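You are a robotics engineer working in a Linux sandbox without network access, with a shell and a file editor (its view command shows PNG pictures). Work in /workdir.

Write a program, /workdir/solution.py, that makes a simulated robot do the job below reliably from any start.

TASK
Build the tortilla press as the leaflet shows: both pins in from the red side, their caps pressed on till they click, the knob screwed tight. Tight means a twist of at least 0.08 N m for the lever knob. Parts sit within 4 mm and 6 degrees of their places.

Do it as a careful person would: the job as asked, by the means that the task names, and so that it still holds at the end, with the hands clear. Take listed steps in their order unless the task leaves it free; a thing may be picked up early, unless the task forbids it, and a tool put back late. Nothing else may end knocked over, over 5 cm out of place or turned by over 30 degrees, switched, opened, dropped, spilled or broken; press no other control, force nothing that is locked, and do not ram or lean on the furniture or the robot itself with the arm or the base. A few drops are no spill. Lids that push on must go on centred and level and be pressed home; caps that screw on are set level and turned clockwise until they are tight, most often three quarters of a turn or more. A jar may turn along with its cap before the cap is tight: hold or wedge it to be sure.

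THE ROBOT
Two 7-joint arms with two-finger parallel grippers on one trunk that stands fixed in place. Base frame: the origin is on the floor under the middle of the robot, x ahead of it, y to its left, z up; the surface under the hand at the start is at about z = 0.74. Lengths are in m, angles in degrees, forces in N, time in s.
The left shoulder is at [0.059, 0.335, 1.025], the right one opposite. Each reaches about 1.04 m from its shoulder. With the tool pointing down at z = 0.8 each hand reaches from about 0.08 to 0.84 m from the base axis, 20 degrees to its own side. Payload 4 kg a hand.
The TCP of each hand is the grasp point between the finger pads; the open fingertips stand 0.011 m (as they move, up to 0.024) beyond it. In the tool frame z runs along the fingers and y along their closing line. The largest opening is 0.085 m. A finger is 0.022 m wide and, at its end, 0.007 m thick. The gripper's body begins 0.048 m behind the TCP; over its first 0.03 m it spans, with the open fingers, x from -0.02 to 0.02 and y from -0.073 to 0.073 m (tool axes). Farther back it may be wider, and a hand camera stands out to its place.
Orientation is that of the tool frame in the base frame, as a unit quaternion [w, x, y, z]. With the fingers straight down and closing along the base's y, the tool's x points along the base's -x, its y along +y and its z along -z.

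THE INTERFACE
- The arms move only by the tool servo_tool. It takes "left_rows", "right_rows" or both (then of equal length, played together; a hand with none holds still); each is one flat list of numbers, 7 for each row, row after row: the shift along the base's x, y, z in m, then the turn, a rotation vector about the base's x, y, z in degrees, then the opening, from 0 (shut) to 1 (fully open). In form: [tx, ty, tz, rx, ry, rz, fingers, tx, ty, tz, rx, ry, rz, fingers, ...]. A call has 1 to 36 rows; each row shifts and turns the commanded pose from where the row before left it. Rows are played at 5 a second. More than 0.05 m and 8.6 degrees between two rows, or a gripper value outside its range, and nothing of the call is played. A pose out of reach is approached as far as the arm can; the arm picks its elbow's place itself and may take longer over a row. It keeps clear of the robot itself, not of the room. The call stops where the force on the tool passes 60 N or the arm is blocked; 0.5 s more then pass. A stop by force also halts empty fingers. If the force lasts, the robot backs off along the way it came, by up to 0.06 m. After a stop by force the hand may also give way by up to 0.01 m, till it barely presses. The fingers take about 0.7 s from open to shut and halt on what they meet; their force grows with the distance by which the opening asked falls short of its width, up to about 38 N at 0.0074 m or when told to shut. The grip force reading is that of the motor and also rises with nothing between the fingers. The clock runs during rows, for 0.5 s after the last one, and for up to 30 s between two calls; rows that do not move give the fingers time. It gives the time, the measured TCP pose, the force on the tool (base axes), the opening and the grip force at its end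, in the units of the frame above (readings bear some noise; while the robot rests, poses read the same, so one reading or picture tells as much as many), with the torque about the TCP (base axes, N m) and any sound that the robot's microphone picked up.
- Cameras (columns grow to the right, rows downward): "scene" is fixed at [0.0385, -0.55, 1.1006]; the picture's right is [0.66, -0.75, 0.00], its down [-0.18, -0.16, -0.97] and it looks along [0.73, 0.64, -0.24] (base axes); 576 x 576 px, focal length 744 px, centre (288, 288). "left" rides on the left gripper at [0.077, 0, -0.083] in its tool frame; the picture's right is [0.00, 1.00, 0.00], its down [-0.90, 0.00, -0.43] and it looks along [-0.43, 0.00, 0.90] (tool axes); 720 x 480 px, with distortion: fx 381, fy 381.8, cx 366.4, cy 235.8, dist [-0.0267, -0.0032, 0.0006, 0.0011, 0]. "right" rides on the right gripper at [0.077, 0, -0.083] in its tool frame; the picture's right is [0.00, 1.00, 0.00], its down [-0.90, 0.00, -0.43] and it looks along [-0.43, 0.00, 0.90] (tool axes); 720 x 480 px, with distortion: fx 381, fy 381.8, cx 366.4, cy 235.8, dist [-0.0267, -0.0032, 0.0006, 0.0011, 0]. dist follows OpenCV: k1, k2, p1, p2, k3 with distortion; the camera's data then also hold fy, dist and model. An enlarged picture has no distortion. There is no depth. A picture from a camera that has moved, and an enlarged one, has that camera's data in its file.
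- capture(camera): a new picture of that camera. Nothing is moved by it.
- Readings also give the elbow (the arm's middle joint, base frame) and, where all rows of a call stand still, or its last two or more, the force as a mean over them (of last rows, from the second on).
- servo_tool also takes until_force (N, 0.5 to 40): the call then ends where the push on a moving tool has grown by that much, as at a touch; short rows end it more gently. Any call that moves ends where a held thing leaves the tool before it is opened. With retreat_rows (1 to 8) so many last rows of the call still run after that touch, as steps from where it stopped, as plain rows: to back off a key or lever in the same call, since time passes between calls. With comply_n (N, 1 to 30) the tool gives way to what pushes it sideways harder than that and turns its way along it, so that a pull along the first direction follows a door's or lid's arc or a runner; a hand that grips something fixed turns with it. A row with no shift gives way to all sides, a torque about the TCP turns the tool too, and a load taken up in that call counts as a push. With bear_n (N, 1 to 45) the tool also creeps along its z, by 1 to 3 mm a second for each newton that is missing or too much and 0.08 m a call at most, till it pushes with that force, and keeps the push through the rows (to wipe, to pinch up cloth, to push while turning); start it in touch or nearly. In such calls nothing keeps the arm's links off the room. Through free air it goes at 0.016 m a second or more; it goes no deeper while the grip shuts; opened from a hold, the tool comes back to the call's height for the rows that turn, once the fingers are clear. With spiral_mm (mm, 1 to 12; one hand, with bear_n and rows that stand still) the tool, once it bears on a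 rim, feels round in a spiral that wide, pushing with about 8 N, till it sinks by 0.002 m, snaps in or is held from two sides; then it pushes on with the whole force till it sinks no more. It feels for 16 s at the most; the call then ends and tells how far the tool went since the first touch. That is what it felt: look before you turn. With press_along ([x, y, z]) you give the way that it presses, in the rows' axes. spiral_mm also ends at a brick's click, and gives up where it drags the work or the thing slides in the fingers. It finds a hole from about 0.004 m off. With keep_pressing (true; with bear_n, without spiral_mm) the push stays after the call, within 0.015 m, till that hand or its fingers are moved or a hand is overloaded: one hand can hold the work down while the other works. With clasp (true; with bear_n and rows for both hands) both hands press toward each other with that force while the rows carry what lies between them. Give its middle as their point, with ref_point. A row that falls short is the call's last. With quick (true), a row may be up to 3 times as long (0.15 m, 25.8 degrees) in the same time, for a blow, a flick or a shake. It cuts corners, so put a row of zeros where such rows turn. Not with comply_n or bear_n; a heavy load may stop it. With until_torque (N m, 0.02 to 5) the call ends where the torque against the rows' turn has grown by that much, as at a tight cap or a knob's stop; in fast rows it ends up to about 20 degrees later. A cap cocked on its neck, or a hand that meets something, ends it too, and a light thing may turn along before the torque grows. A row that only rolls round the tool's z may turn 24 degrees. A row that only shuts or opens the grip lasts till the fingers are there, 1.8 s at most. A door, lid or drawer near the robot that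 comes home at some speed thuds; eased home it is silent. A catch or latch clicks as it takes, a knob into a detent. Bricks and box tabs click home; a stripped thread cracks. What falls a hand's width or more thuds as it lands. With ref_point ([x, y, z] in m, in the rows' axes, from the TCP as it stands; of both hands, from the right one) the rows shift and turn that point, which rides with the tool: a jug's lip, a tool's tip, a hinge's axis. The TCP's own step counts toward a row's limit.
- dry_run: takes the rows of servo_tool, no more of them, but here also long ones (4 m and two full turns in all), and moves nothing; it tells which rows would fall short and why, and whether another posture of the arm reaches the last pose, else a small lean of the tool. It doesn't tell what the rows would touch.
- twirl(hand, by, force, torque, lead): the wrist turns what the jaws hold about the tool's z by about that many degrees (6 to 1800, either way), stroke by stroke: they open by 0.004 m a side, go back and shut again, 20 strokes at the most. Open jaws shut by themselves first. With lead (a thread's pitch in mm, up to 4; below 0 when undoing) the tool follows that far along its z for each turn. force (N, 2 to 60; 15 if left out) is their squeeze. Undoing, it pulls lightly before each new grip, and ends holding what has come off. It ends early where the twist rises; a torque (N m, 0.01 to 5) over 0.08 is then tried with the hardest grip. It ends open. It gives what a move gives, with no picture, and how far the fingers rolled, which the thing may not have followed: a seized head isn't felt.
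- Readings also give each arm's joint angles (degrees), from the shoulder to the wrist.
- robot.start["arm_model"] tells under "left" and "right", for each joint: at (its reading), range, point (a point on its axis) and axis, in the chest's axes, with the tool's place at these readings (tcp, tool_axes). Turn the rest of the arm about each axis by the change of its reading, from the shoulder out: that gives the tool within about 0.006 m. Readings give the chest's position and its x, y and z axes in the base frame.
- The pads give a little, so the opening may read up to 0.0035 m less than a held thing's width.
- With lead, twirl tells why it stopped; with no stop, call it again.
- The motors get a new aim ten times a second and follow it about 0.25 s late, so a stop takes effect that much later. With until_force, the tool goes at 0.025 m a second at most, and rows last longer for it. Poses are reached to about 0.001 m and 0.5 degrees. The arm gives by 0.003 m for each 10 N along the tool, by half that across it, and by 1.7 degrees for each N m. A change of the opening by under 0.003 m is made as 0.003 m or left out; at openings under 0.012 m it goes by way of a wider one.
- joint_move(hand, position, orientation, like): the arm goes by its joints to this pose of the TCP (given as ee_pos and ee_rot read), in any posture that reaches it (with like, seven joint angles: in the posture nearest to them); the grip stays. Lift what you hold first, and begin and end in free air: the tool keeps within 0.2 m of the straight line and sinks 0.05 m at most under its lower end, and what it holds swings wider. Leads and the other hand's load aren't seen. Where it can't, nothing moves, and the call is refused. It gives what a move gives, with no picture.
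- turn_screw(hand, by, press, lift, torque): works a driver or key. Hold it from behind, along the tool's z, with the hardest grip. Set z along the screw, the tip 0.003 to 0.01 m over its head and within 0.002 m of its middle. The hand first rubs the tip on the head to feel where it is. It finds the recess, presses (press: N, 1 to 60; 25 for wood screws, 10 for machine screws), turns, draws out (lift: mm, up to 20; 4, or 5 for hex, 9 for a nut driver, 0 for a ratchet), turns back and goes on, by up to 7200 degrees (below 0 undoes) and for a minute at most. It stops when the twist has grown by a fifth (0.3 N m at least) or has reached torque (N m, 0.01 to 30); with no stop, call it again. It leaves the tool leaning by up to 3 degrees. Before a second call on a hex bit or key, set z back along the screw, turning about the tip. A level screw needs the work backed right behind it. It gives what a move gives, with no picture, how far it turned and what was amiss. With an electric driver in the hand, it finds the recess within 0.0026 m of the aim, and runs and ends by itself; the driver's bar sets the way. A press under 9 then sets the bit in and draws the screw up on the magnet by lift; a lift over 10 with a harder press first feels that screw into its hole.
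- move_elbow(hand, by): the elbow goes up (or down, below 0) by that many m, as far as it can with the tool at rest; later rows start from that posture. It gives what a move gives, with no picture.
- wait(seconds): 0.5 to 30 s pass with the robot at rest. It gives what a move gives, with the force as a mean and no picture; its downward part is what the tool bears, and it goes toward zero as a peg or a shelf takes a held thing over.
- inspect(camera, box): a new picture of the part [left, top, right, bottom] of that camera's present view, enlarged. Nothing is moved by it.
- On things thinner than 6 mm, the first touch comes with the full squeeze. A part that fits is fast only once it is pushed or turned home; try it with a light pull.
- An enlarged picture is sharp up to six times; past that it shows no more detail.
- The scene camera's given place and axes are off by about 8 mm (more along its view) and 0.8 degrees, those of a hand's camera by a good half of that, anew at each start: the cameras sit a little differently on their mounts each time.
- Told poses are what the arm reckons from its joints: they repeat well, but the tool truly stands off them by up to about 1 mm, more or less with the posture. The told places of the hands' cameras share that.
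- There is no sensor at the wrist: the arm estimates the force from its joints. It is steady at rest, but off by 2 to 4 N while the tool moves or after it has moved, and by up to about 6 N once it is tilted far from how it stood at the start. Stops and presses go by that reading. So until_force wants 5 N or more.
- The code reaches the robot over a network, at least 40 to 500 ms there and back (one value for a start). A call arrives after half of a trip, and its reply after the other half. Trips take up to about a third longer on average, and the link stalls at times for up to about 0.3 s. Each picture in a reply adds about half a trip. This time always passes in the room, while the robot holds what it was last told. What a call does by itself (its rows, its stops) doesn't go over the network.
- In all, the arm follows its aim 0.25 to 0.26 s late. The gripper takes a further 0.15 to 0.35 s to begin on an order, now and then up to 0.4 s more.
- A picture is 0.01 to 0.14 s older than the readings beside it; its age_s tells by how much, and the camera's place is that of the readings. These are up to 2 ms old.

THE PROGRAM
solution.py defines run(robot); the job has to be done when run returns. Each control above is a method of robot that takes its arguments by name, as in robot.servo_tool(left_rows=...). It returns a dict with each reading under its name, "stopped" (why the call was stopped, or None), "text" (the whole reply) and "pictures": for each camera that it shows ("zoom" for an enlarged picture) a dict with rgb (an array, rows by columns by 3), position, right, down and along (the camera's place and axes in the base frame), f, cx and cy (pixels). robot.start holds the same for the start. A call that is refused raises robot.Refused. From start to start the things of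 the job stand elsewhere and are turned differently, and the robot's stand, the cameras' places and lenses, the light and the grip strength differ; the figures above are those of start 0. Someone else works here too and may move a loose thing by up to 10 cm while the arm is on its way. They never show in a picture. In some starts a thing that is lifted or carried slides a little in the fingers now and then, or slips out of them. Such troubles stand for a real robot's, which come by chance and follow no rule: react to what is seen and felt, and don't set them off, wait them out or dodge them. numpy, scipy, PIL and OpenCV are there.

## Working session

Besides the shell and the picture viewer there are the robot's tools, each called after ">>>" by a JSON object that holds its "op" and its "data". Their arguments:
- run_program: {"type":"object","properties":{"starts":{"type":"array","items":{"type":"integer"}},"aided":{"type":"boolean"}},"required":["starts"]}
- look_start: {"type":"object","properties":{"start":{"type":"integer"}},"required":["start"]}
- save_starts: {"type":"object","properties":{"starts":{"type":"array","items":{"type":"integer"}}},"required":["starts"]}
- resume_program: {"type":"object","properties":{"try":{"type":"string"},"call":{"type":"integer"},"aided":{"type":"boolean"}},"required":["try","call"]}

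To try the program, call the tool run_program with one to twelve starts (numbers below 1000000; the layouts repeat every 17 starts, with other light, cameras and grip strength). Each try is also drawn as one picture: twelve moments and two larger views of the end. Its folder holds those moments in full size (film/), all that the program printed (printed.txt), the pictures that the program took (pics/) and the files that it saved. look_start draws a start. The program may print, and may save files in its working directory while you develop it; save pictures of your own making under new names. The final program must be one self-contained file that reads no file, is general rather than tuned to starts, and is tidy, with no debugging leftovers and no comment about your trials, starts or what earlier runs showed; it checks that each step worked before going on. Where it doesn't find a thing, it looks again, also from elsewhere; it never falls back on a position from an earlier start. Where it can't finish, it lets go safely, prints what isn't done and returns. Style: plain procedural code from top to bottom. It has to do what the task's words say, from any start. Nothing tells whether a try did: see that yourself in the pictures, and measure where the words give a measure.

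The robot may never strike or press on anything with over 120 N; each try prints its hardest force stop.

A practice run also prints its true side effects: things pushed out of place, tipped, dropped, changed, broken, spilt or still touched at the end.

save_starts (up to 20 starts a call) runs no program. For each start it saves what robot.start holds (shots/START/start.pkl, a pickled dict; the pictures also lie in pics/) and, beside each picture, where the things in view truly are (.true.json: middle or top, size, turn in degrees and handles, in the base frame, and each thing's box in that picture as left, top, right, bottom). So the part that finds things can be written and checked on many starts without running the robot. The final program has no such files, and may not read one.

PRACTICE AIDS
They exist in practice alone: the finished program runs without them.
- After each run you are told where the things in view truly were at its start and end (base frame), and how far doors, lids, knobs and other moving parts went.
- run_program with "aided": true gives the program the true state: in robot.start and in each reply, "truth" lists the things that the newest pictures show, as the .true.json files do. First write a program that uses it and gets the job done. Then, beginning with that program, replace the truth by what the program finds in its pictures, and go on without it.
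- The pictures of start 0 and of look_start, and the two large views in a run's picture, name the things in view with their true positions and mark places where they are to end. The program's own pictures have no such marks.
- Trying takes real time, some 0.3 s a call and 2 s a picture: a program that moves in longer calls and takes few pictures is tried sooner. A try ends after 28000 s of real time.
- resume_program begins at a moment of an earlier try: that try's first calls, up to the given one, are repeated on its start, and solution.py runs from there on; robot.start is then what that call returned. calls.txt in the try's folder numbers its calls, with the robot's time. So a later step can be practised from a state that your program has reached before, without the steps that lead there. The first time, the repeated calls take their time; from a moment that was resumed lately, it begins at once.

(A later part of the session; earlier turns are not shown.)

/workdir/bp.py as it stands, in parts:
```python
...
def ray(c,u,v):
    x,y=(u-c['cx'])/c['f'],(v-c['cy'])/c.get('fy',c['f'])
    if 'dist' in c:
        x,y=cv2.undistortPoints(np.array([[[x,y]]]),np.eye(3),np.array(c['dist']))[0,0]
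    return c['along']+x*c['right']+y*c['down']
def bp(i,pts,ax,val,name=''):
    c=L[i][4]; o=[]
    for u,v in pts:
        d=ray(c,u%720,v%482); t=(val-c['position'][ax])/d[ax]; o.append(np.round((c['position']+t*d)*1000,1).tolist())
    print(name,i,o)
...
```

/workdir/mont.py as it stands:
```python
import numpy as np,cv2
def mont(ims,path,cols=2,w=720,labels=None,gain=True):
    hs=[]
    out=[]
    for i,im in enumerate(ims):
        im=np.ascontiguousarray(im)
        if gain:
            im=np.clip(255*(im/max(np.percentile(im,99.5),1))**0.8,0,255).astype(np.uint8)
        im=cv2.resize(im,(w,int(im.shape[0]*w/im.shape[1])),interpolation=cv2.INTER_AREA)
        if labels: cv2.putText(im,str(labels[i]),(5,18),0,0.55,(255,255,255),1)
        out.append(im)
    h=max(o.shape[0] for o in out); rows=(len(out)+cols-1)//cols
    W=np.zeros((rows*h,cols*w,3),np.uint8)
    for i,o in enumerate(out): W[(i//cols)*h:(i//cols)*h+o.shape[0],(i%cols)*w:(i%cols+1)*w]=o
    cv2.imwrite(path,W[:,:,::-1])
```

View /workdir/pics/m0.png

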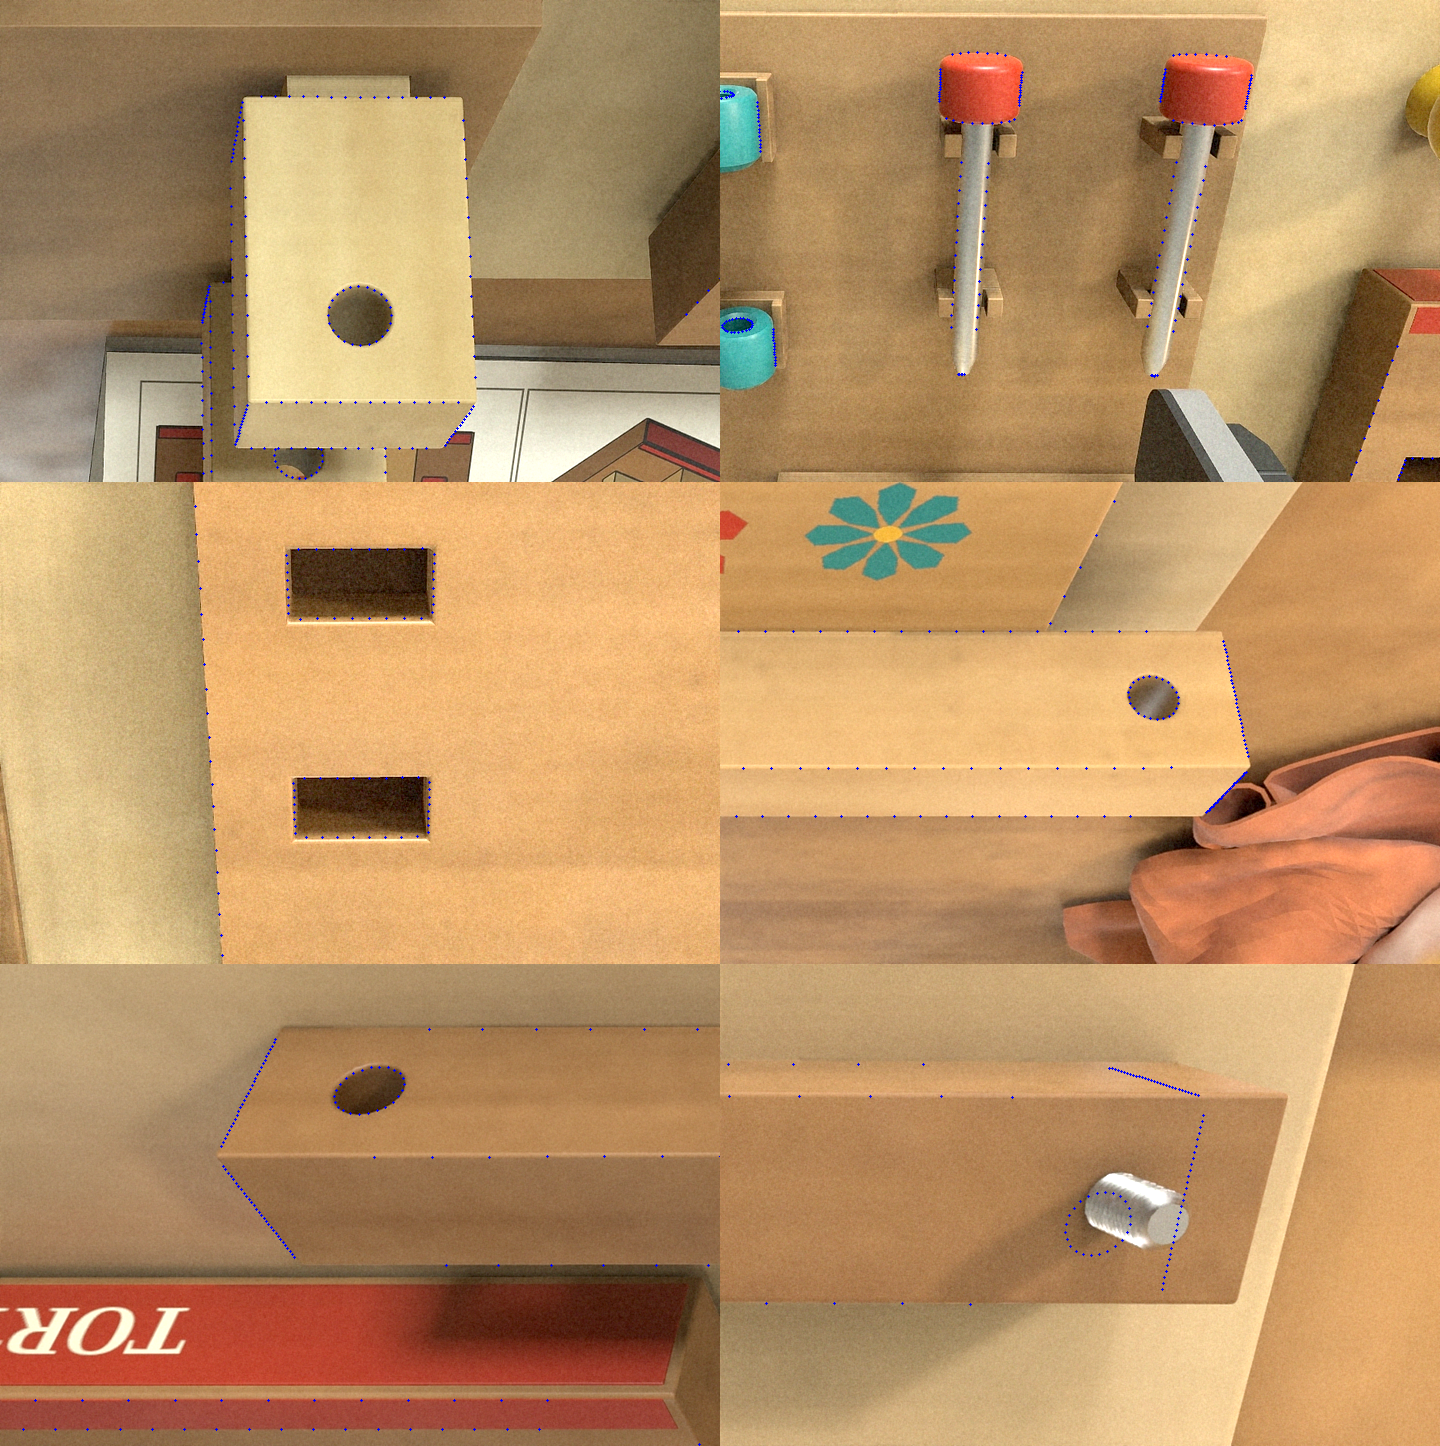

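```bash
cd /workdir; cat > bp2.py <<'E'
exec(open('bp.py').read().split("bp(13")[0])
from scipy.spatial.transform import Rotation as Rot
V,_=pickle.load(open('geo.pkl','rb'))
for l in L:
    c=l[4];R=np.array([c['right'],c['down'],c['along']]).T
    m=np.array([V[f'{l[1]}{i}']+V[f'v_{l[0]}{i}'] for i in range(6)])
    c['position']=c['position']+R@m[:3]/1000;R=R@Rot.from_rotvec(m[3:],degrees=True).as_matrix()
    c['right'],c['down'],c['along']=R.T
def tri(obs,name):
    A=np.zeros((3,3));b=np.zeros(3)
    for i,u,v in obs:
        c=L[i][4];d=ray(c,u%720+.5,v%482+.5);d/=np.linalg.norm(d);M=np.eye(3)-np.outer(d,d);A+=M;b+=M@c['position']
    print(name,np.round(np.linalg.solve(A,b)*1000,1))
bp(25,[(1199,60),(1270,187)],0,.579,'lever front')
bp(26,[(283,545),(218,673),(333,612),(405,602)],0,.579,'lever front')
bp(28,[(567,1096),(517,1302),(392,1206)],2,.772,'lever top')
bp(29,[(935,1101),(978,1305)],2,.772,'lever top')
tri([(28,448,1223),(25,1134,319)],'stud top')
bp(28,[(448,1223),(428,1223),(469,1223),(410,1175),(425,1247)],2,.784,'stud')
bp(20,[(247,1112),(338,1112),(431,1112),(260,1276),(340,1276),(420,1276),(299,1120),(379,1108),(220,1112),(275,1112)],2,.768,'flowers')
bp(13,[(1036,1027),(1048,1280),(1038,1046),(1038,1029)],2,.774,'base corners')
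bp(17,[(1146,68),(1133,325),(1143,87),(1143,70)],2,.774,'base corners')
bp(4,[(287,1040),(409,1040)],0,.719,'tenon')
bp(10,[(259,622),(375,622),(239,610),(392,610),(195,610),(437,610),(316,556),(316,666),(316,520),(316,703)],0,.5755,'cap front')
bp(7,[(948,1575),(1168,1572),(968,1740),(1176,1725),(1072,1772),(1072,1755),(1056,1558)],2,.768,'cap')
tri([(7,1056,1557),(10,316,611)],'cap mouth')
bp(6,[(220,1520),(302,1520),(222,1560),(299,1560),(241,1580),(271,1580),(233,1800),(256,1800),(239,1818),(250,1818)],2,.770,'pin')
bp(16,[(517,72),(625,72),(572,16),(572,128),(493,64),(510,29),(510,96)],0,.58,'knob')
bp(1,[(720,44),(1193,44)],2,.754,'block foot'); bp(1,[(720,82),(1204,82)],2,.765,'block top')
bp(0,[(260,98),(467,98),(260,110),(468,110)],0,.705,'block')
bp(5,[(968,1066),(1277,1066)],2,.752,'holder');bp(5,[(910,1045),(972,1393)],2,.748,'board')
bp(27,[(1331,546)],2,.748,'board');bp(19,[(1221,751)],2,.748,'board')
tri([(6,231,1590),(16,87,200)],'cradle top');tri([(7,1186,1520),(10,461,512)],'cap cradle corner')
E
python3 bp2.py; python3 -c "
import pickle;from mont import *
L=pickle.load(open('runs/004_start1/views.pkl','rb'))
import cv2
mont([L[16][4]['rgb'][0:150,450:680],L[6][4]['rgb'][290:390,170:320]],'pics/m0.png')"
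```

```text
lever front 25 [[579.0, 412.0, 747.6], [579.0, 411.9, 771.0]]
lever front 26 [[579.0, 151.5, 747.9], [579.0, 151.5, 771.6], [579.0, 162.5, 760.7], [579.0, 171.4, 758.9]]
lever top 28 [[578.9, 411.7, 772.0], [600.3, 411.9, 772.0], [590.2, 396.2, 772.0]]
lever top 29 [[579.3, 151.4, 772.0], [600.6, 151.3, 772.0]]
stud top [589.7 396.1 783.8]
stud 28 [[589.6, 396.1, 784.0], [589.6, 394.1, 784.0], [589.6, 398.2, 784.0], [584.9, 391.2, 784.0], [592.0, 394.3, 784.0]]
flowers 20 [[684.1, 268.4, 768.0], [684.2, 309.8, 768.0], [684.2, 352.1, 768.0], [766.6, 268.5, 768.0], [766.7, 310.1, 768.0], [766.7, 351.6, 768.0], [687.7, 291.9, 768.0], [682.4, 328.4, 768.0], [684.1, 256.1, 768.0], [684.1, 281.1, 768.0]]
base corners 13 [[630.0, -54.0, 774.0], [789.3, -55.6, 774.0], [639.1, -53.5, 774.0], [631.0, -53.0, 774.0]]
base corners 17 [[629.8, 194.2, 774.0], [789.9, 195.9, 774.0], [638.8, 193.3, 774.0], [630.7, 192.8, 774.0]]
tenon 4 [[719.0, -139.4, 765.2], [719.0, -121.4, 765.2]]
cap front 10 [[575.5, -245.4, 768.9], [575.5, -236.7, 768.9], [575.5, -247.1, 767.7], [575.5, -235.6, 767.8], [575.5, -250.4, 767.7], [575.5, -232.2, 767.8], [575.5, -242.0, 762.4], [575.5, -240.5, 773.1], [575.5, -242.5, 758.8], [575.5, -240.0, 776.5]]
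cap 7 [[576.9, -251.5, 768.0], [576.5, -231.1, 768.0], [592.8, -251.5, 768.0], [591.1, -231.3, 768.0], [595.9, -241.7, 768.0], [594.2, -241.6, 768.0], [575.3, -241.4, 768.0]]
cap mouth [ 575.2 -241.2  768.1]
pin 6 [[569.9, -186.0, 770.0], [569.8, -166.1, 770.0], [579.6, -185.2, 770.0], [579.5, -166.0, 770.0], [584.7, -180.2, 770.0], [584.6, -172.7, 770.0], [649.4, -179.4, 770.0], [649.3, -172.7, 770.0], [655.5, -177.3, 770.0], [655.5, -174.1, 770.0]]
knob 16 [[580.0, -57.1, 760.5], [580.0, -32.3, 781.3], [580.0, 48.3, 682.6], [580.0, -90.4, 815.0], [580.0, -54.3, 746.3], [580.0, 0.0, 694.2], [580.0, -79.9, 782.7]]
block foot 1 [[707.4, -194.2, 754.0], [707.3, -105.7, 754.0]]
block top 1 [[708.5, -193.6, 765.0], [708.4, -105.3, 765.0]]
block 0 [[705.0, -235.2, 758.9], [705.0, -105.5, 758.9], [705.0, -232.8, 772.3], [705.0, -107.2, 772.3]]
holder 5 [[558.0, -259.3, 752.0], [556.8, -101.4, 752.0]]
board 5 [[548.1, -289.1, 748.0], [810.2, -290.4, 748.0]]
board 27 [[547.3, 428.4, 748.0]]
board 19 [[810.6, 429.9, 748.0]]
cradle top [ 585.7 -183.1  776.7]
cap cradle corner [ 573.3 -230.5  760.1]
```

View /workdir/pics/m0.png

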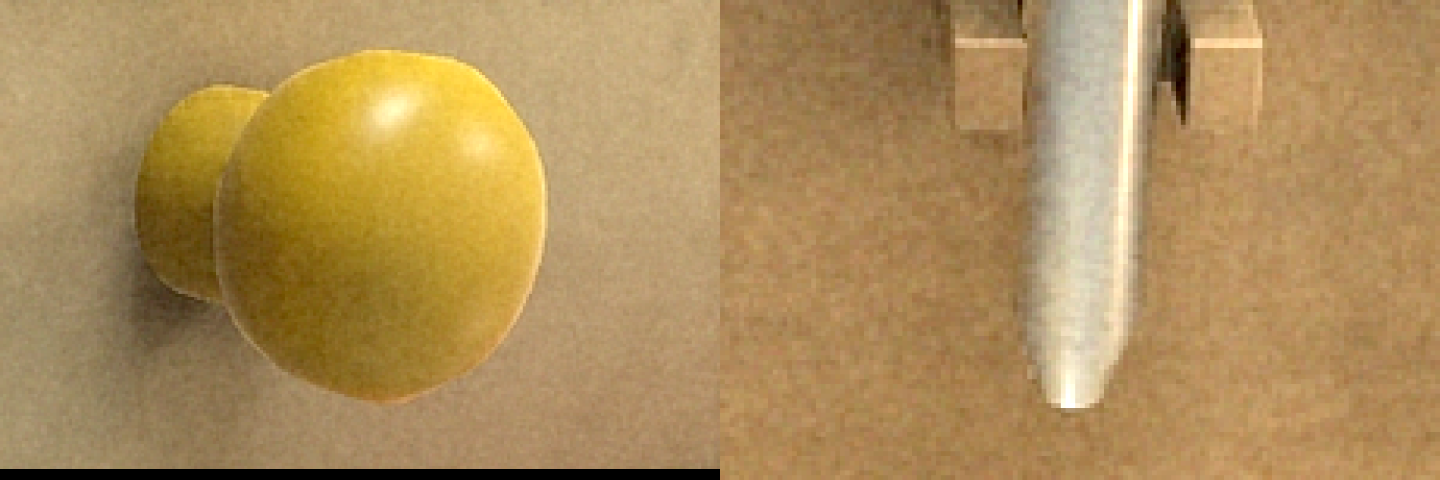

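```bash
cd /workdir
cat > lib1.py <<'E'
import numpy as np, pickle, cv2
from scipy.spatial.transform import Rotation as Rot
DOWN=np.diag([-1.,1.,-1.])
def rx(a): return Rot.from_euler('x',a,degrees=True).as_matrix()
def ry(a): return Rot.from_euler('y',a,degrees=True).as_matrix()
def rz(a): return Rot.from_euler('z',a,degrees=True).as_matrix()
FLIP=rz(180)@DOWN
S={};CMD={};GR={}
def upd(r):
    S.update({k:v for k,v in r.items() if k!='pictures'}); return r
def pose(h):
    q=S[h+'_ee_rot']; return np.array(S[h+'_ee_pos'])*1000,Rot.from_quat([q[1],q[2],q[3],q[0]]).as_matrix()
def init(robot):
    upd(robot.start)
    for h in('left','right'): CMD[h]=pose(h); GR[h]=1 if S[h+'_grip_force']<5 else 0
def rows(h,p,R,g,step):
    p0,R0=CMD[h]; d=np.array(p)-p0; w=Rot.from_matrix(R@R0.T).as_rotvec(degrees=True)
    n=int(max(1,np.ceil(np.linalg.norm(d)/step),np.ceil(np.linalg.norm(w)/8)))
    return [float(x) for x in (list(d/n/1000)+list(w/n)+[g])*n]
def rep(h,tag,r):
    p1,R1=pose(h);p,R=CMD[h]
    print(tag,h[0],np.round(p,1),'err',np.round(p1-p,1),np.round(Rot.from_matrix(R1@R.T).as_rotvec(degrees=True),1),'F',S[h+'_contact_force'],'w',S[h+'_grip_width'],S[h+'_grip_force'],r['stopped'] or '',extra(r))
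def extra(r):
    return [l for l in r['text'].split('\n') if not l.startswith(('left','right','clock','chest'))] or ''
def go(robot,h,p=None,R=None,g=None,step=40,hold=0,tag='go',**kw):
    p=CMD[h][0] if p is None else np.array(p,float);R=CMD[h][1] if R is None else R
    if g is not None: GR[h]=g
    rw=rows(h,p,R,GR[h],step)+[0,0,0,0,0,0,GR[h]]*hold
    r=upd(robot.servo_tool(**{h+'_rows':rw},**kw)); CMD[h]=(p,R); rep(h,tag,r)
    if r['stopped'] or 'bear_n' in kw: CMD[h]=pose(h)
    return r
def dry(robot,h,p,R,tag=''):
    p0,R0=CMD[h]; w=Rot.from_matrix(R@R0.T).as_rotvec(degrees=True)
    r=robot.dry_run(**{h+'_rows':[float(x) for x in list((np.array(p)-p0)/1000)+list(w)+[1]]}); print('dry',tag,h[0],r['text'][:300])
L=[]
def snap(robot,h,name):
    c=robot.capture(camera=h)['pictures'][h]; L.append((name,h,None,dict(S),c)); pickle.dump(L,open('views.pkl','wb'))
def truth(r,*names):
    print([(t['name'],t['centre'],t['yaw'],t['tilt']) for t in r.get('truth',[]) if any(n in t['name'] for n in names)])
E
cat lib1.py > solution.py; cat >> solution.py <<'E'
def run(robot):
    init(robot)
    for h,y in(('right',-230),('left',300)):
        for a in(60,120,180):
            go(robot,h,[560,y,1000],rz(-a)@DOWN)
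            print(S[h+'_joint angles'])
    F=lambda t,r=0: rx(r)@ry(-t)@FLIP
    for tag,h,p,R in [('sp far mort','right',[731,168,815],F(35)),('sp far mort','right',[740,180,850],F(40)),('tall far','right',[780,-210,860],F(25)),('cap1 pick','left',[584,-277,790],F(25)),('cap1 pick roll','left',[584,-277,790],F(20,-15)),
        ('cap1','left',[775,168,825],F(20)),('cap2','right',[780,-28,850],F(20)),('back1','right',[645,168,815],F(70)),('back2','left',[645,-64,840],F(70)),('pin1 pick','left',[560,-157,785],F(45)),('plate','left',[712,40,860],rx(-15)@rz(90)@DOWN),('plate','left',[712,40,860],rx(-15)@rz(-90)@DOWN)]:
        dry(robot,h,p,R,tag)
    h='right';R=F(38);z=R[:,2]
    G=np.array([725,-130,803.])-z*12
    go(robot,h,G+[0,0,70],R,g=.6);snap(robot,h,'above')
    go(robot,h,G+[0,0,10]);go(robot,h,G,step=5);go(robot,h,hold=2);snap(robot,h,'around')
    go(robot,h,g=0,hold=2);snap(robot,h,'grip')
    go(robot,h,G+[0,0,20],step=5);go(robot,h,G+[0,0,70]);snap(robot,h,'lift')
    T=G+[6,298,774-770.4]
    go(robot,h,T+[0,0,66]);go(robot,h,T+[0,0,22]);go(robot,h,hold=2);snap(robot,h,'over');print(S[h+'_joint angles'])
    go(robot,h,T+[0,0,-2],step=3,until_force=8);snap(robot,h,'touch')
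    go(robot,h,hold=3,bear_n=20,spiral_mm=4,press_along=[0,0,-1]);snap(robot,h,'in')
    print('target',T,pose(h)[0])
    go(robot,h,g=.6);go(robot,h,CMD[h][0]+[0,0,60]);snap(robot,h,'done')
    truth(robot.capture(camera='scene'),'post','base')
E
```

```text
(no output)
```

>>> {"op": "run_program", "data": {"starts": [1], "aided": true}}

```text
start 1: the program ran to its end; ended at 67 s after 41 calls; force stops 0; side effects: none; picture: runs/005_start1/film.png
truly, at the start (base frame, m): press base middle [0.71, 0.07, 0.761], turned -90.0 degrees; short press post middle [0.78, -0.13, 0.785], turned -90.0 degrees; short press post middle [0.725, -0.13, 0.785], turned -90.0 degrees; tall press post middle [0.78, -0.21, 0.8], turned -90.0 degrees; tall press post middle [0.725, -0.21, 0.8], turned -90.0 degrees; press plate middle [0.725, 0.326, 0.772], turned -90.0 degrees; press lever middle [0.59, 0.282, 0.766], turned -90.0 degrees; hinge pin middle [0.61, -0.121, 0.77], turned -90.0 degrees; hinge pin middle [0.61, -0.176, 0.77], turned -90.0 degrees; pin cap middle [0.649, -0.241, 0.768], turned -90.0 degrees; pin cap middle [0.584, -0.241, 0.768], turned -90.0 degrees; lever knob middle [0.58, -0.045, 0.766], turned -90.0 degrees; parts holder middle [0.68, -0.18, 0.76], turned -90.0 degrees; press kit board middle [0.68, 0.07, 0.744], turned -90.0 degrees
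truly, at the end (base frame, m): press base middle [0.709, 0.068, 0.761], turned -90.0 degrees; short press post middle [0.78, -0.13, 0.785], turned -90.0 degrees; short press post middle [0.73, 0.166, 0.789], turned -90.0 degrees; tall press post middle [0.78, -0.21, 0.8], turned -90.0 degrees; tall press post middle [0.725, -0.21, 0.8], turned -90.0 degrees; press plate middle [0.725, 0.326, 0.772], turned -90.0 degrees; press lever middle [0.59, 0.281, 0.766], turned -90.0 degrees; hinge pin middle [0.611, -0.121, 0.77], turned -90.0 degrees; hinge pin middle [0.611, -0.176, 0.77], turned -90.0 degrees; pin cap middle [0.649, -0.241, 0.768], turned -90.0 degrees; pin cap middle [0.584, -0.241, 0.768], turned -90.0 degrees; lever knob middle [0.58, -0.045, 0.766], turned -90.0 degrees; press kit board middle [0.68, 0.07, 0.744], turned -90.0 degrees; press leaflet middle [0.96, 0.041, 0.873], turned -93.0 degrees; parts holder middle [0.68, -0.18, 0.76], turned -90.0 degrees; orange t-shirt middle [0.907, 0.555, 0.773], its own corners (two of the hem, then the upper outer ends) [[0.941, 0.457, 0.743], [0.947, 0.545, 0.741], [0.981, 0.622, 0.744], [0.813, 0.519, 0.741]], the middle of its top edge [0.867, 0.648, 0.751], 23% lying open
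 short: row 1 (row 1: the arm would meet the other arm; short by 0.041 m and 2.0 degrees; another posture of the arm reaches the last pose)
dry cap1 l left hand would fall short: row 1 (row 1: joint 6, 7 at its end (1 is at the shoulder); short by 0.231 m and 15.0 degrees; another posture of the arm reaches the last pose)
dry cap2 r every row is in reach
dry back1 r every row is in reach
dry back2 l every row is in reach
dry pin1 pick l every row is in reach
dry plate l left hand would fall short: row 1 (row 1: joint 6, 7 at its end (1 is at the shoulder); short by 0.329 m and 91.0 degrees; another posture of the arm reaches the last pose)
dry plate l every row is in reach
go r [ 717.6 -130.   882.5] err [-0.4 -0.1  0.2] [-0.   0.3  0.1] F [0.4, -1.0, 0.6] w 0.0513 0.0  
go r [ 717.6 -130.   822.5] err [0.2 0.3 0. ] [-0.   0.1  0.1] F [-0.9, 0.3, 0.3] w 0.0513 0.2  
go r [ 717.6 -130.   812.5] err [-0.   0.4  0.3] [-0.   0.1  0.1] F [0.2, 0.6, 0.0] w 0.0513 0.1  
go r [ 717.6 -130.   812.5] err [-0.   0.2  0.3] [-0.   0.1  0.1] F [0.3, 0.4, 0.1] w 0.0513 0.0  
go r [ 717.6 -130.   812.5] err [-0.   0.2  0.4] [-0.   0.1  0.1] F [-0.4, 0.3, 0.4] w 0.032 40.9  
go r [ 717.6 -130.   832.5] err [-0.2  0.1 -0.1] [-0.   0.1  0.1] F [-0.6, -0.3, -0.2] w 0.032 40.8  
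go r [ 717.6 -130.   882.5] err [-0.5 -0.8  0.4] [-0.1  0.2  0.1] F [-0.2, 0.5, 0.4] w 0.032 40.7  
go r [723.6 168.  882.1] err [ 0.8  0.4 -0.3] [-0.3 -0.2  0. ] F [0.1, -0.1, -0.1] w 0.032 41.1  
go r [723.6 168.  838.1] err [ 0.5 -0.1  0.4] [-0.1  0.1 -0. ] F [0.1, 0.5, 0.9] w 0.032 41.0  
go r [723.6 168.  838.1] err [ 0.1 -0.4  0.1] [-0.1  0.1 -0. ] F [0.9, -0.2, -0.9] w 0.032 41.1  
[48.8, 67.7, 8.1, 41.2, 27.1, 47.5, -61.8]
go r [723.6 168.  814.1] err [-0.2  0.2  2.7] [ 0.1 -0.1  0. ] F [0.0, 1.1, 2.8] w 0.032 40.6  
go r [723.6 168.  814.1] err [-1.6 -1.6  2.7] [ 0.5 -0.4 -0.1] F [1.7, 5.7, 6.6] w 0.032 40.6  ['the right tool went since the first touch: [-0.0014, -0.0021, 0.0]']
target [723.6120623  168.         816.05612904] [722.  166.4 816.8]
go r [722.  166.4 816.8] err [-0.2 -0.1 -0.1] [ 0.1 -0.   0.1] F [0.0, 0.8, -0.7] w 0.0507 0.0  
go r [722.  166.4 876.8] err [-1.7 -5.9 -8.2] [-0.5  0.5 -0.5] F [-0.3, -0.4, 0.5] w 0.0507 0.1  
[('press base', [0.709, 0.068, 0.761], -90.0, 0), ('short press post', [0.78, -0.13, 0.785], -90.0, 0), ('short press post', [0.73, 0.166, 0.789], -90.0, 0), ('tall press post', [0.78, -0.21, 0.8], -90.0, 0), ('tall press post', [0.725, -0.21, 0.8], -90.0, 0)]
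```

```bash
cd /workdir; cat > last.sh <<'E'
ls -d runs/*/ | tail -1
E
cat > show.py <<'E'
import pickle,sys,glob
from mont import *
d=sorted(glob.glob('runs/*/views.pkl'))[-1]
L=pickle.load(open(d,'rb'))
idx=[int(a) for a in sys.argv[1:]] or range(len(L))
mont([L[i][4]['rgb'] for i in idx],'pics/m0.png',cols=3,w=560,labels=[f'{i} {L[i][0]}' for i in idx])
E
cat $(sh last.sh)printed.txt; python3 show.py
```

```text
go r [ 560. -230. 1000.] err [-0.7  0.2 -0.7] [ 0.   0.3 -0.1] F [-0.1, 1.2, 0.2] w 0.0853 0.0  
[-13.1, 36.4, -44.8, 74.5, 25.2, 79.2, 89.1]
go r [ 560. -230. 1000.] err [0.  0.1 0.4] [-0.   0.3  0.1] F [-0.9, 1.1, -0.9] w 0.0853 0.1  
[-5.7, 32.7, -29.6, 74.7, 15.8, 76.8, 36.5]
go r [ 560. -230. 1000.] err [-0.1  0.1  0.1] [-0.   0.2 -0.2] F [0.4, 0.6, -0.4] w 0.0853 0.2  
[1.4, 30.7, -16.6, 75.1, 8.6, 75.6, -18.2]
go l [ 560.  300. 1000.] err [-13.4 -11.9   8.9] [ 0.1 -0.1  5.7] F [0.2, 1.9, 1.4] w 0.0853 0.0  
[-27.4, 71.0, -115.3, 78.1, 74.7, 117.5, 175.5]
go l [ 560.  300. 1000.] err [-13.7 -13.4   9. ] [ 0.1 -0.1 65.7] F [0.1, 1.5, 1.3] w 0.0853 0.0  
[-27.2, 70.9, -115.2, 78.1, 74.6, 117.5, 175.4]
go l [ 560.  300. 1000.] err [-14.8 -13.4   8. ] [ -0.7  -0.4 125.2] F [0.8, 1.8, 0.1] w 0.0853 0.0  
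[-27.5, 70.9, -115.3, 79.0, 74.8, 117.1, 175.4]
dry sp far mort r every row is in reach
dry sp far mort r every row is in reach
dry tall far r every row is in reach
dry cap1 pick l every row is in reach
dry cap1 pick roll l left hand would fall short: row 1 (row 1: the arm would meet the other arm; short by 0.041 m and 2.0 degrees; another posture of the arm reaches the last pose)
dry cap1 l left hand would fall short: row 1 (row 1: joint 6, 7 at its end (1 is at the shoulder); short by 0.231 m and 15.0 degrees; another posture of the arm reaches the last pose)
dry cap2 r every row is in reach
dry back1 r every row is in reach
dry back2 l every row is in reach
dry pin1 pick l every row is in reach
dry plate l left hand would fall short: row 1 (row 1: joint 6, 7 at its end (1 is at the shoulder); short by 0.329 m and 91.0 degrees; another posture of the arm reaches the last pose)
dry plate l every row is in reach
go r [ 717.6 -130.   882.5] err [-0.4 -0.1  0.2] [-0.   0.3  0.1] F [0.4, -1.0, 0.6] w 0.0513 0.0  
go r [ 717.6 -130.   822.5] err [0.2 0.3 0. ] [-0.   0.1  0.1] F [-0.9, 0.3, 0.3] w 0.0513 0.2  
go r [ 717.6 -130.   812.5] err [-0.   0.4  0.3] [-0.   0.1  0.1] F [0.2, 0.6, 0.0] w 0.0513 0.1  
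go r [ 717.6 -130.   812.5] err [-0.   0.2  0.3] [-0.   0.1  0.1] F [0.3, 0.4, 0.1] w 0.0513 0.0  
go r [ 717.6 -130.   812.5] err [-0.   0.2  0.4] [-0.   0.1  0.1] F [-0.4, 0.3, 0.4] w 0.032 40.9  
go r [ 717.6 -130.   832.5] err [-0.2  0.1 -0.1] [-0.   0.1  0.1] F [-0.6, -0.3, -0.2] w 0.032 40.8  
go r [ 717.6 -130.   882.5] err [-0.5 -0.8  0.4] [-0.1  0.2  0.1] F [-0.2, 0.5, 0.4] w 0.032 40.7  
go r [723.6 168.  882.1] err [ 0.8  0.4 -0.3] [-0.3 -0.2  0. ] F [0.1, -0.1, -0.1] w 0.032 41.1  
go r [723.6 168.  838.1] err [ 0.5 -0.1  0.4] [-0.1  0.1 -0. ] F [0.1, 0.5, 0.9] w 0.032 41.0  
go r [723.6 168.  838.1] err [ 0.1 -0.4  0.1] [-0.1  0.1 -0. ] F [0.9, -0.2, -0.9] w 0.032 41.1  
[48.8, 67.7, 8.1, 41.2, 27.1, 47.5, -61.8]
go r [723.6 168.  814.1] err [-0.2  0.2  2.7] [ 0.1 -0.1  0. ] F [0.0, 1.1, 2.8] w 0.032 40.6  
go r [723.6 168.  814.1] err [-1.6 -1.6  2.7] [ 0.5 -0.4 -0.1] F [1.7, 5.7, 6.6] w 0.032 40.6  ['the right tool went since the first touch: [-0.0014, -0.0021, 0.0]']
target [723.6120623  168.         816.05612904] [722.  166.4 816.8]
go r [722.  166.4 816.8] err [-0.2 -0.1 -0.1] [ 0.1 -0.   0.1] F [0.0, 0.8, -0.7] w 0.0507 0.0  
go r [722.  166.4 876.8] err [-1.7 -5.9 -8.2] [-0.5  0.5 -0.5] F [-0.3, -0.4, 0.5] w 0.0507 0.1  
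[('press base', [0.709, 0.068, 0.761], -90.0, 0), ('short press post', [0.78, -0.13, 0.785], -90.0, 0), ('short press post', [0.73, 0.166, 0.789], -90.0, 0), ('tall press post', [0.78, -0.21, 0.8], -90.0, 0), ('tall press post', [0.725, -0.21, 0.8], -90.0, 0)]
```

View /workdir/pics/m0.png

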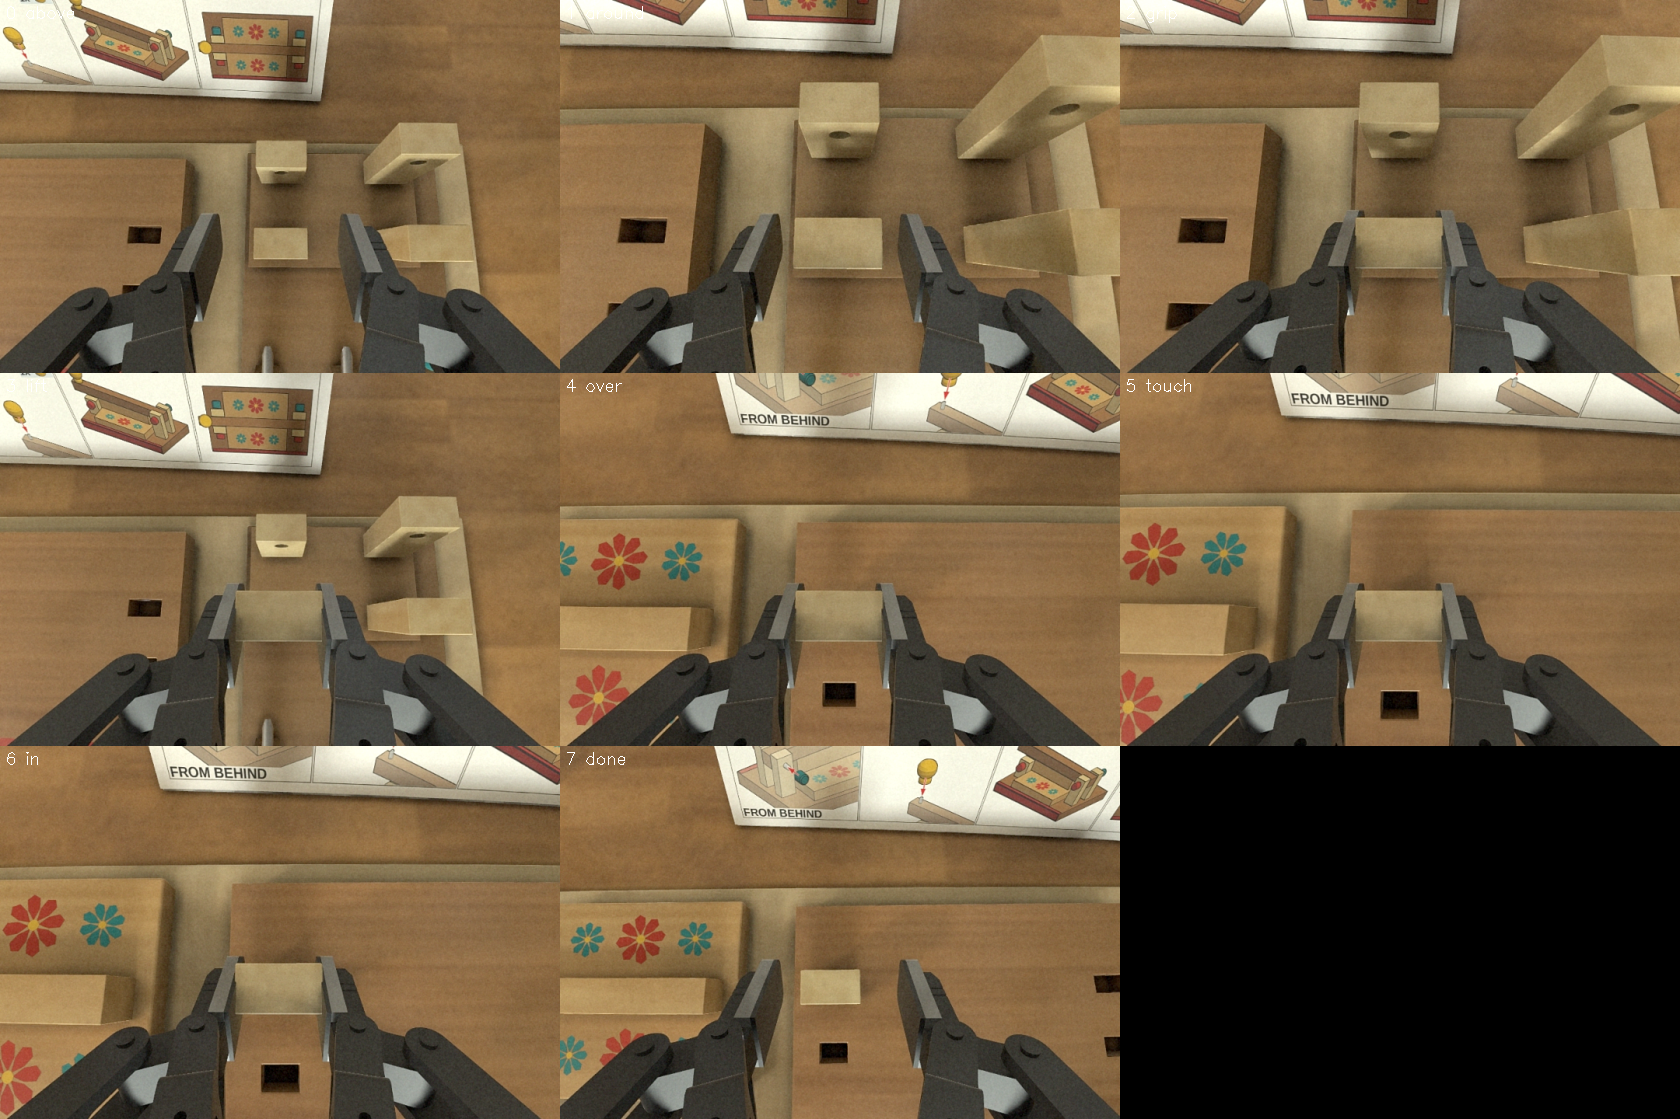

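```bash
cd /workdir
ls runs/005_start1/film
```

```text
00_0s.png
01_8s.png
02_13s.png
03_18s.png
04_24s.png
05_30s.png
06_36s.png
07_42s.png
08_61s.png
09_66s.png
10_67s.png
11_67s.png
```

```bash
cd /workdir; cat >> lib1.py <<'E'
F=lambda t,r=0,a=0: rz(a)@rx(r)@ry(-t)@FLIP
PARK={'left':[480,330,1000],'right':[480,-330,1000]}
def park(robot,h): go(robot,h,PARK[h],F(30),tag='park')
def flip(robot):
    for h,s in(('right',-1),('left',1)):
        go(robot,h,PARK[h],rz(100*s)@DOWN); park(robot,h)
def observe(robot,h,P,az,tilt=72,dist=240):
    R=F(tilt,0,az); d=R@np.array([-.31,0,.95]); C=np.array(P)-d*dist
    go(robot,h,C-R@[77,0,-83],R,g=1,tag='obs')
def go2(robot,dl,dr,n=1,hold=0,**kw):
    a={}
    for h,d in(('left',dl),('right',dr)):
        a[h+'_rows']=[float(x) for x in (list(np.array(d)/n/1000)+[0,0,0,GR[h]])*n+[0,0,0,0,0,0,GR[h]]*hold]; CMD[h]=(CMD[h][0]+d,CMD[h][1])
    r=upd(robot.servo_tool(**a,**kw)); rep('left','two',r); rep('right','two',r); return r
E
cat lib1.py > solution.py; cat >> solution.py <<'E'
def run(robot):
    init(robot); flip(robot)
    h='right'
    for i,(src,dst,t,zt) in enumerate([((725,-130),(731,168),38,803),((780,-130),(689,168),38,803),((725,-210),(731,-28),25,832),((780,-210),(689,-28),25,832)]):
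        R=F(t);z=R[:,2];G=np.array([*src,zt])-z*12
        go(robot,h,G+[0,0,70],R,g=.6);snap(robot,h,f'post{i} above')
        go(robot,h,G,step=15);go(robot,h,g=0);snap(robot,h,f'post{i} grip')
        go(robot,h,G+[0,0,20],step=5);go(robot,h,G+[0,0,75])
        T=G+[dst[0]-src[0],dst[1]-src[1],4.3]
        go(robot,h,T+[0,0,70]);go(robot,h,T+[0,0,24],hold=2);snap(robot,h,f'post{i} over')
        if i in(0,1,3):
            observe(robot,'left',[*dst,805],-50);snap(robot,'left',f'post{i} obs')
        go(robot,h,T+[0,0,-3],step=3,until_force=8)
        go(robot,h,g=.6);go(robot,h,CMD[h][0]+[0,0,70])
        if i in(0,1,3): park(robot,'left')
    truth(robot.capture(camera='scene'),'post','base')
    park(robot,h)
    h='left';R=rx(-12)@rz(90)@DOWN;G=np.array([725,314,782.])-R[:,2]*12
    go(robot,h,G+[0,0,80],R,g=.55);snap(robot,h,'plate above');go(robot,h,G,step=15);go(robot,h,g=0);snap(robot,h,'plate grip')
    go(robot,h,G+[0,0,20],step=5);go(robot,h,G+[0,0,90]);T=G+[-15,75-310,26]
    go(robot,h,T+[0,0,64]);go(robot,h,T+[0,0,52],hold=2);snap(robot,h,'plate over')
    observe(robot,'right',[710,130,820],25,dist=260);snap(robot,'right','plate obs')
    go(robot,h,T+[0,0,-3],step=4,until_force=8);go(robot,h,g=.55);go(robot,h,CMD[h][0]+[0,0,70]);snap(robot,'right','plate done');park(robot,'right')
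    truth(robot.capture(camera='scene'),'plate','base')
    R=F(55);G=np.array([579.8-25,-121,779.])
    go(robot,h,G+[0,0,80],R,g=.45);snap(robot,h,'pin above');go(robot,h,G,step=15);go(robot,h,g=0);snap(robot,h,'pin grip')
    go(robot,h,G+[0,0,20],step=5);go(robot,h,G+[0,0,60]);T=G+[680-579.8,168+121,38]
    go(robot,h,T+[-85,0,20]);go(robot,h,T+[-83,0,0],hold=2);snap(robot,h,'pin over')
    observe(robot,'right',[660,168,808],60);snap(robot,'right','pin obs')
    for x in(-70,-55,-35,-10,0):
        go(robot,h,T+[x,0,0],step=3,until_force=8)
    snap(robot,h,'pin in');snap(robot,'right','pin in')
    go(robot,h,g=.45);go(robot,h,CMD[h][0]+[-30,0,50]);park(robot,'right')
    truth(robot.capture(camera='scene'),'plate','base','pin')
E
```

```text
(no output)
```

>>> {"op": "run_program", "data": {"starts": [1], "aided": true}}

```text
start 1: the program ran to its end; ended at 225 s after 108 calls; force stops 0; side effects: none; picture: runs/006_start1/film.png
truly, at the start (base frame, m): press base middle [0.71, 0.07, 0.761], turned -90.0 degrees; short press post middle [0.78, -0.13, 0.785], turned -90.0 degrees; short press post middle [0.725, -0.13, 0.785], turned -90.0 degrees; tall press post middle [0.78, -0.21, 0.8], turned -90.0 degrees; tall press post middle [0.725, -0.21, 0.8], turned -90.0 degrees; press plate middle [0.725, 0.326, 0.772], turned -90.0 degrees; press lever middle [0.59, 0.282, 0.766], turned -90.0 degrees; hinge pin middle [0.61, -0.121, 0.77], turned -90.0 degrees; hinge pin middle [0.61, -0.176, 0.77], turned -90.0 degrees; pin cap middle [0.649, -0.241, 0.768], turned -90.0 degrees; pin cap middle [0.584, -0.241, 0.768], turned -90.0 degrees; lever knob middle [0.58, -0.045, 0.766], turned -90.0 degrees; parts holder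 middle [0.68, -0.18, 0.76], turned -90.0 degrees; press kit board middle [0.68, 0.07, 0.744], turned -90.0 degrees
truly, at the end (base frame, m): press base middle [0.71, 0.07, 0.761], turned -90.0 degrees; short press post middle [0.689, 0.168, 0.789], turned -90.0 degrees; short press post middle [0.731, 0.168, 0.789], turned -90.0 degrees; tall press post middle [0.689, -0.028, 0.804], turned -90.0 degrees; tall press post middle [0.731, -0.028, 0.804], turned -90.0 degrees; press plate middle [0.724, 0.309, 0.772], turned -92.0 degrees; press lever middle [0.59, 0.282, 0.766], turned -90.0 degrees; hinge pin middle [0.709, 0.168, 0.807], turned -90.0 degrees; hinge pin middle [0.611, -0.176, 0.77], turned -90.0 degrees; pin cap middle [0.649, -0.241, 0.768], turned -90.0 degrees; pin cap middle [0.584, -0.242, 0.768], turned -90.0 degrees; lever knob middle [0.58, -0.045, 0.766], turned -90.0 degrees; press kit board middle [0.68, 0.07, 0.744], turned -90.0 degrees; press leaflet middle [0.96, 0.041, 0.873], turned -93.0 degrees; parts holder middle [0.68, -0.18, 0.76], turned -90.0 degrees
err [ 0.  -0.1 -0. ] [-0.2  0.   0.1] F [0.3, 1.2, 0.8] w 0.0 30.2  
obs r [569.6  64.6 874.1] err [ 0.5 -0.9  1.3] [ 0.  -0.2  0.1] F [1.1, -1.2, -1.4] w 0.0853 0.2  
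go l [710.   81.5 816.7] err [-0.3 -0.4  0.2] [-0.2  0.   0.1] F [-0.9, 0.6, 1.7] w 0.0 30.0  
go l [710.   81.5 816.7] err [-0.2 -0.4  0.5] [-0.2  0.   0.1] F [-0.8, 0.8, 1.4] w 0.0469 0.1  
go l [710.   81.5 886.7] err [ 0.1 -0.8  0.6] [-0.2 -0.2  0.1] F [-0.1, 1.8, 0.1] w 0.0469 0.2  
park r [ 480. -330. 1000.] err [ 0.5 -0.3 -0.1] [ 0.1 -0.3  0.3] F [1.0, -0.2, -0.9] w 0.0853 0.1  
[('press base', [0.71, 0.07, 0.761], -90.0, 0), ('press plate', [0.724, 0.309, 0.772], -92.0, 0)]
go l [ 554.8 -121.   859. ] err [0.8 0.1 0.2] [-0.1  0.2 -0.1] F [0.1, -0.8, 1.0] w 0.0381 0.1  
go l [ 554.8 -121.   779. ] err [ 1.  -0.3  1.3] [-0.1  0.2 -0.1] F [0.4, 1.7, 1.0] w 0.0381 0.1  
go l [ 554.8 -121.   779. ] err [ 1.  -0.3  1.2] [-0.1  0.2 -0.1] F [0.7, 1.8, 0.9] w 0.0201 41.1  
go l [ 554.8 -121.   799. ] err [ 0.7 -0.9  0.7] [-0.1  0.2 -0.1] F [-0.1, 1.1, -1.4] w 0.0201 40.4  
go l [ 554.8 -121.   839. ] err [ 0.6 -0.6  0.6] [ 0.1 -0.  -0.1] F [-1.1, -0.2, -0.4] w 0.0201 40.6  
go l [570. 168. 837.] err [ 0.5 -0.7  0.6] [ 0.1  0.1 -0.1] F [0.5, 1.0, 0.4] w 0.0201 40.8  
go l [572. 168. 817.] err [ 0.9 -0.5  1.3] [ 0.1  0.1 -0.1] F [1.6, 0.8, -1.4] w 0.0201 40.9  
obs r [590.6  47.9 850.3] err [ 1.7  0.5 -0. ] [0.4 0.2 0.1] F [-0.1, -1.2, -0.6] w 0.0853 0.1  
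go l [585. 168. 817.] err [ 0.4 -0.3  1.1] [-0.   0.1  0. ] F [-0.5, 1.3, -2.1] w 0.0201 40.4  
go l [600. 168. 817.] err [ 1.  -1.1  1.6] [ 0.1  0.1 -0.1] F [0.4, 1.1, -1.8] w 0.0201 41.4  
go l [620. 168. 817.] err [ 1.8 -0.7  1.1] [ 0.1  0.1 -0.1] F [-0.7, -0.3, -0.8] w 0.0201 40.8  
go l [645. 168. 817.] err [ 1.4 -1.2  1.1] [-0.   0.1  0. ] F [0.7, 2.5, -0.2] w 0.0201 40.5  
go l [655. 168. 817.] err [ 1.  -0.9  1.2] [-0.   0.1  0. ] F [-0.4, 3.2, -1.1] w 0.0201 40.8  
go l [655. 168. 817.] err [ 1.4 -0.9  1.4] [ 0.1  0.1 -0.1] F [-0.5, 2.7, -1.6] w 0.0384 0.1  
go l [625. 168. 867.] err [ 0.9 -0.1  1.6] [ 0.1  0.1 -0.1] F [1.3, 0.4, -2.0] w 0.0384 0.1  
park r [ 480. -330. 1000.] err [ 0.3 -0.7 -0.3] [ 0.2 -0.4 -0.2] F [1.0, 0.3, 0.0] w 0.0853 0.1  
[('press base', [0.71, 0.07, 0.761], -90.0, 0), ('press plate', [0.724, 0.309, 0.772], -92.0, 0), ('hinge pin', [0.709, 0.168, 0.807], -90.0, 90), ('hinge pin', [0.611, -0.176, 0.77], -90.0, 90), ('pin cap', [0.649, -0.241, 0.768], -90.0, 90), ('pin cap', [0.584, -0.242, 0.768], -90.0, 90)]
```

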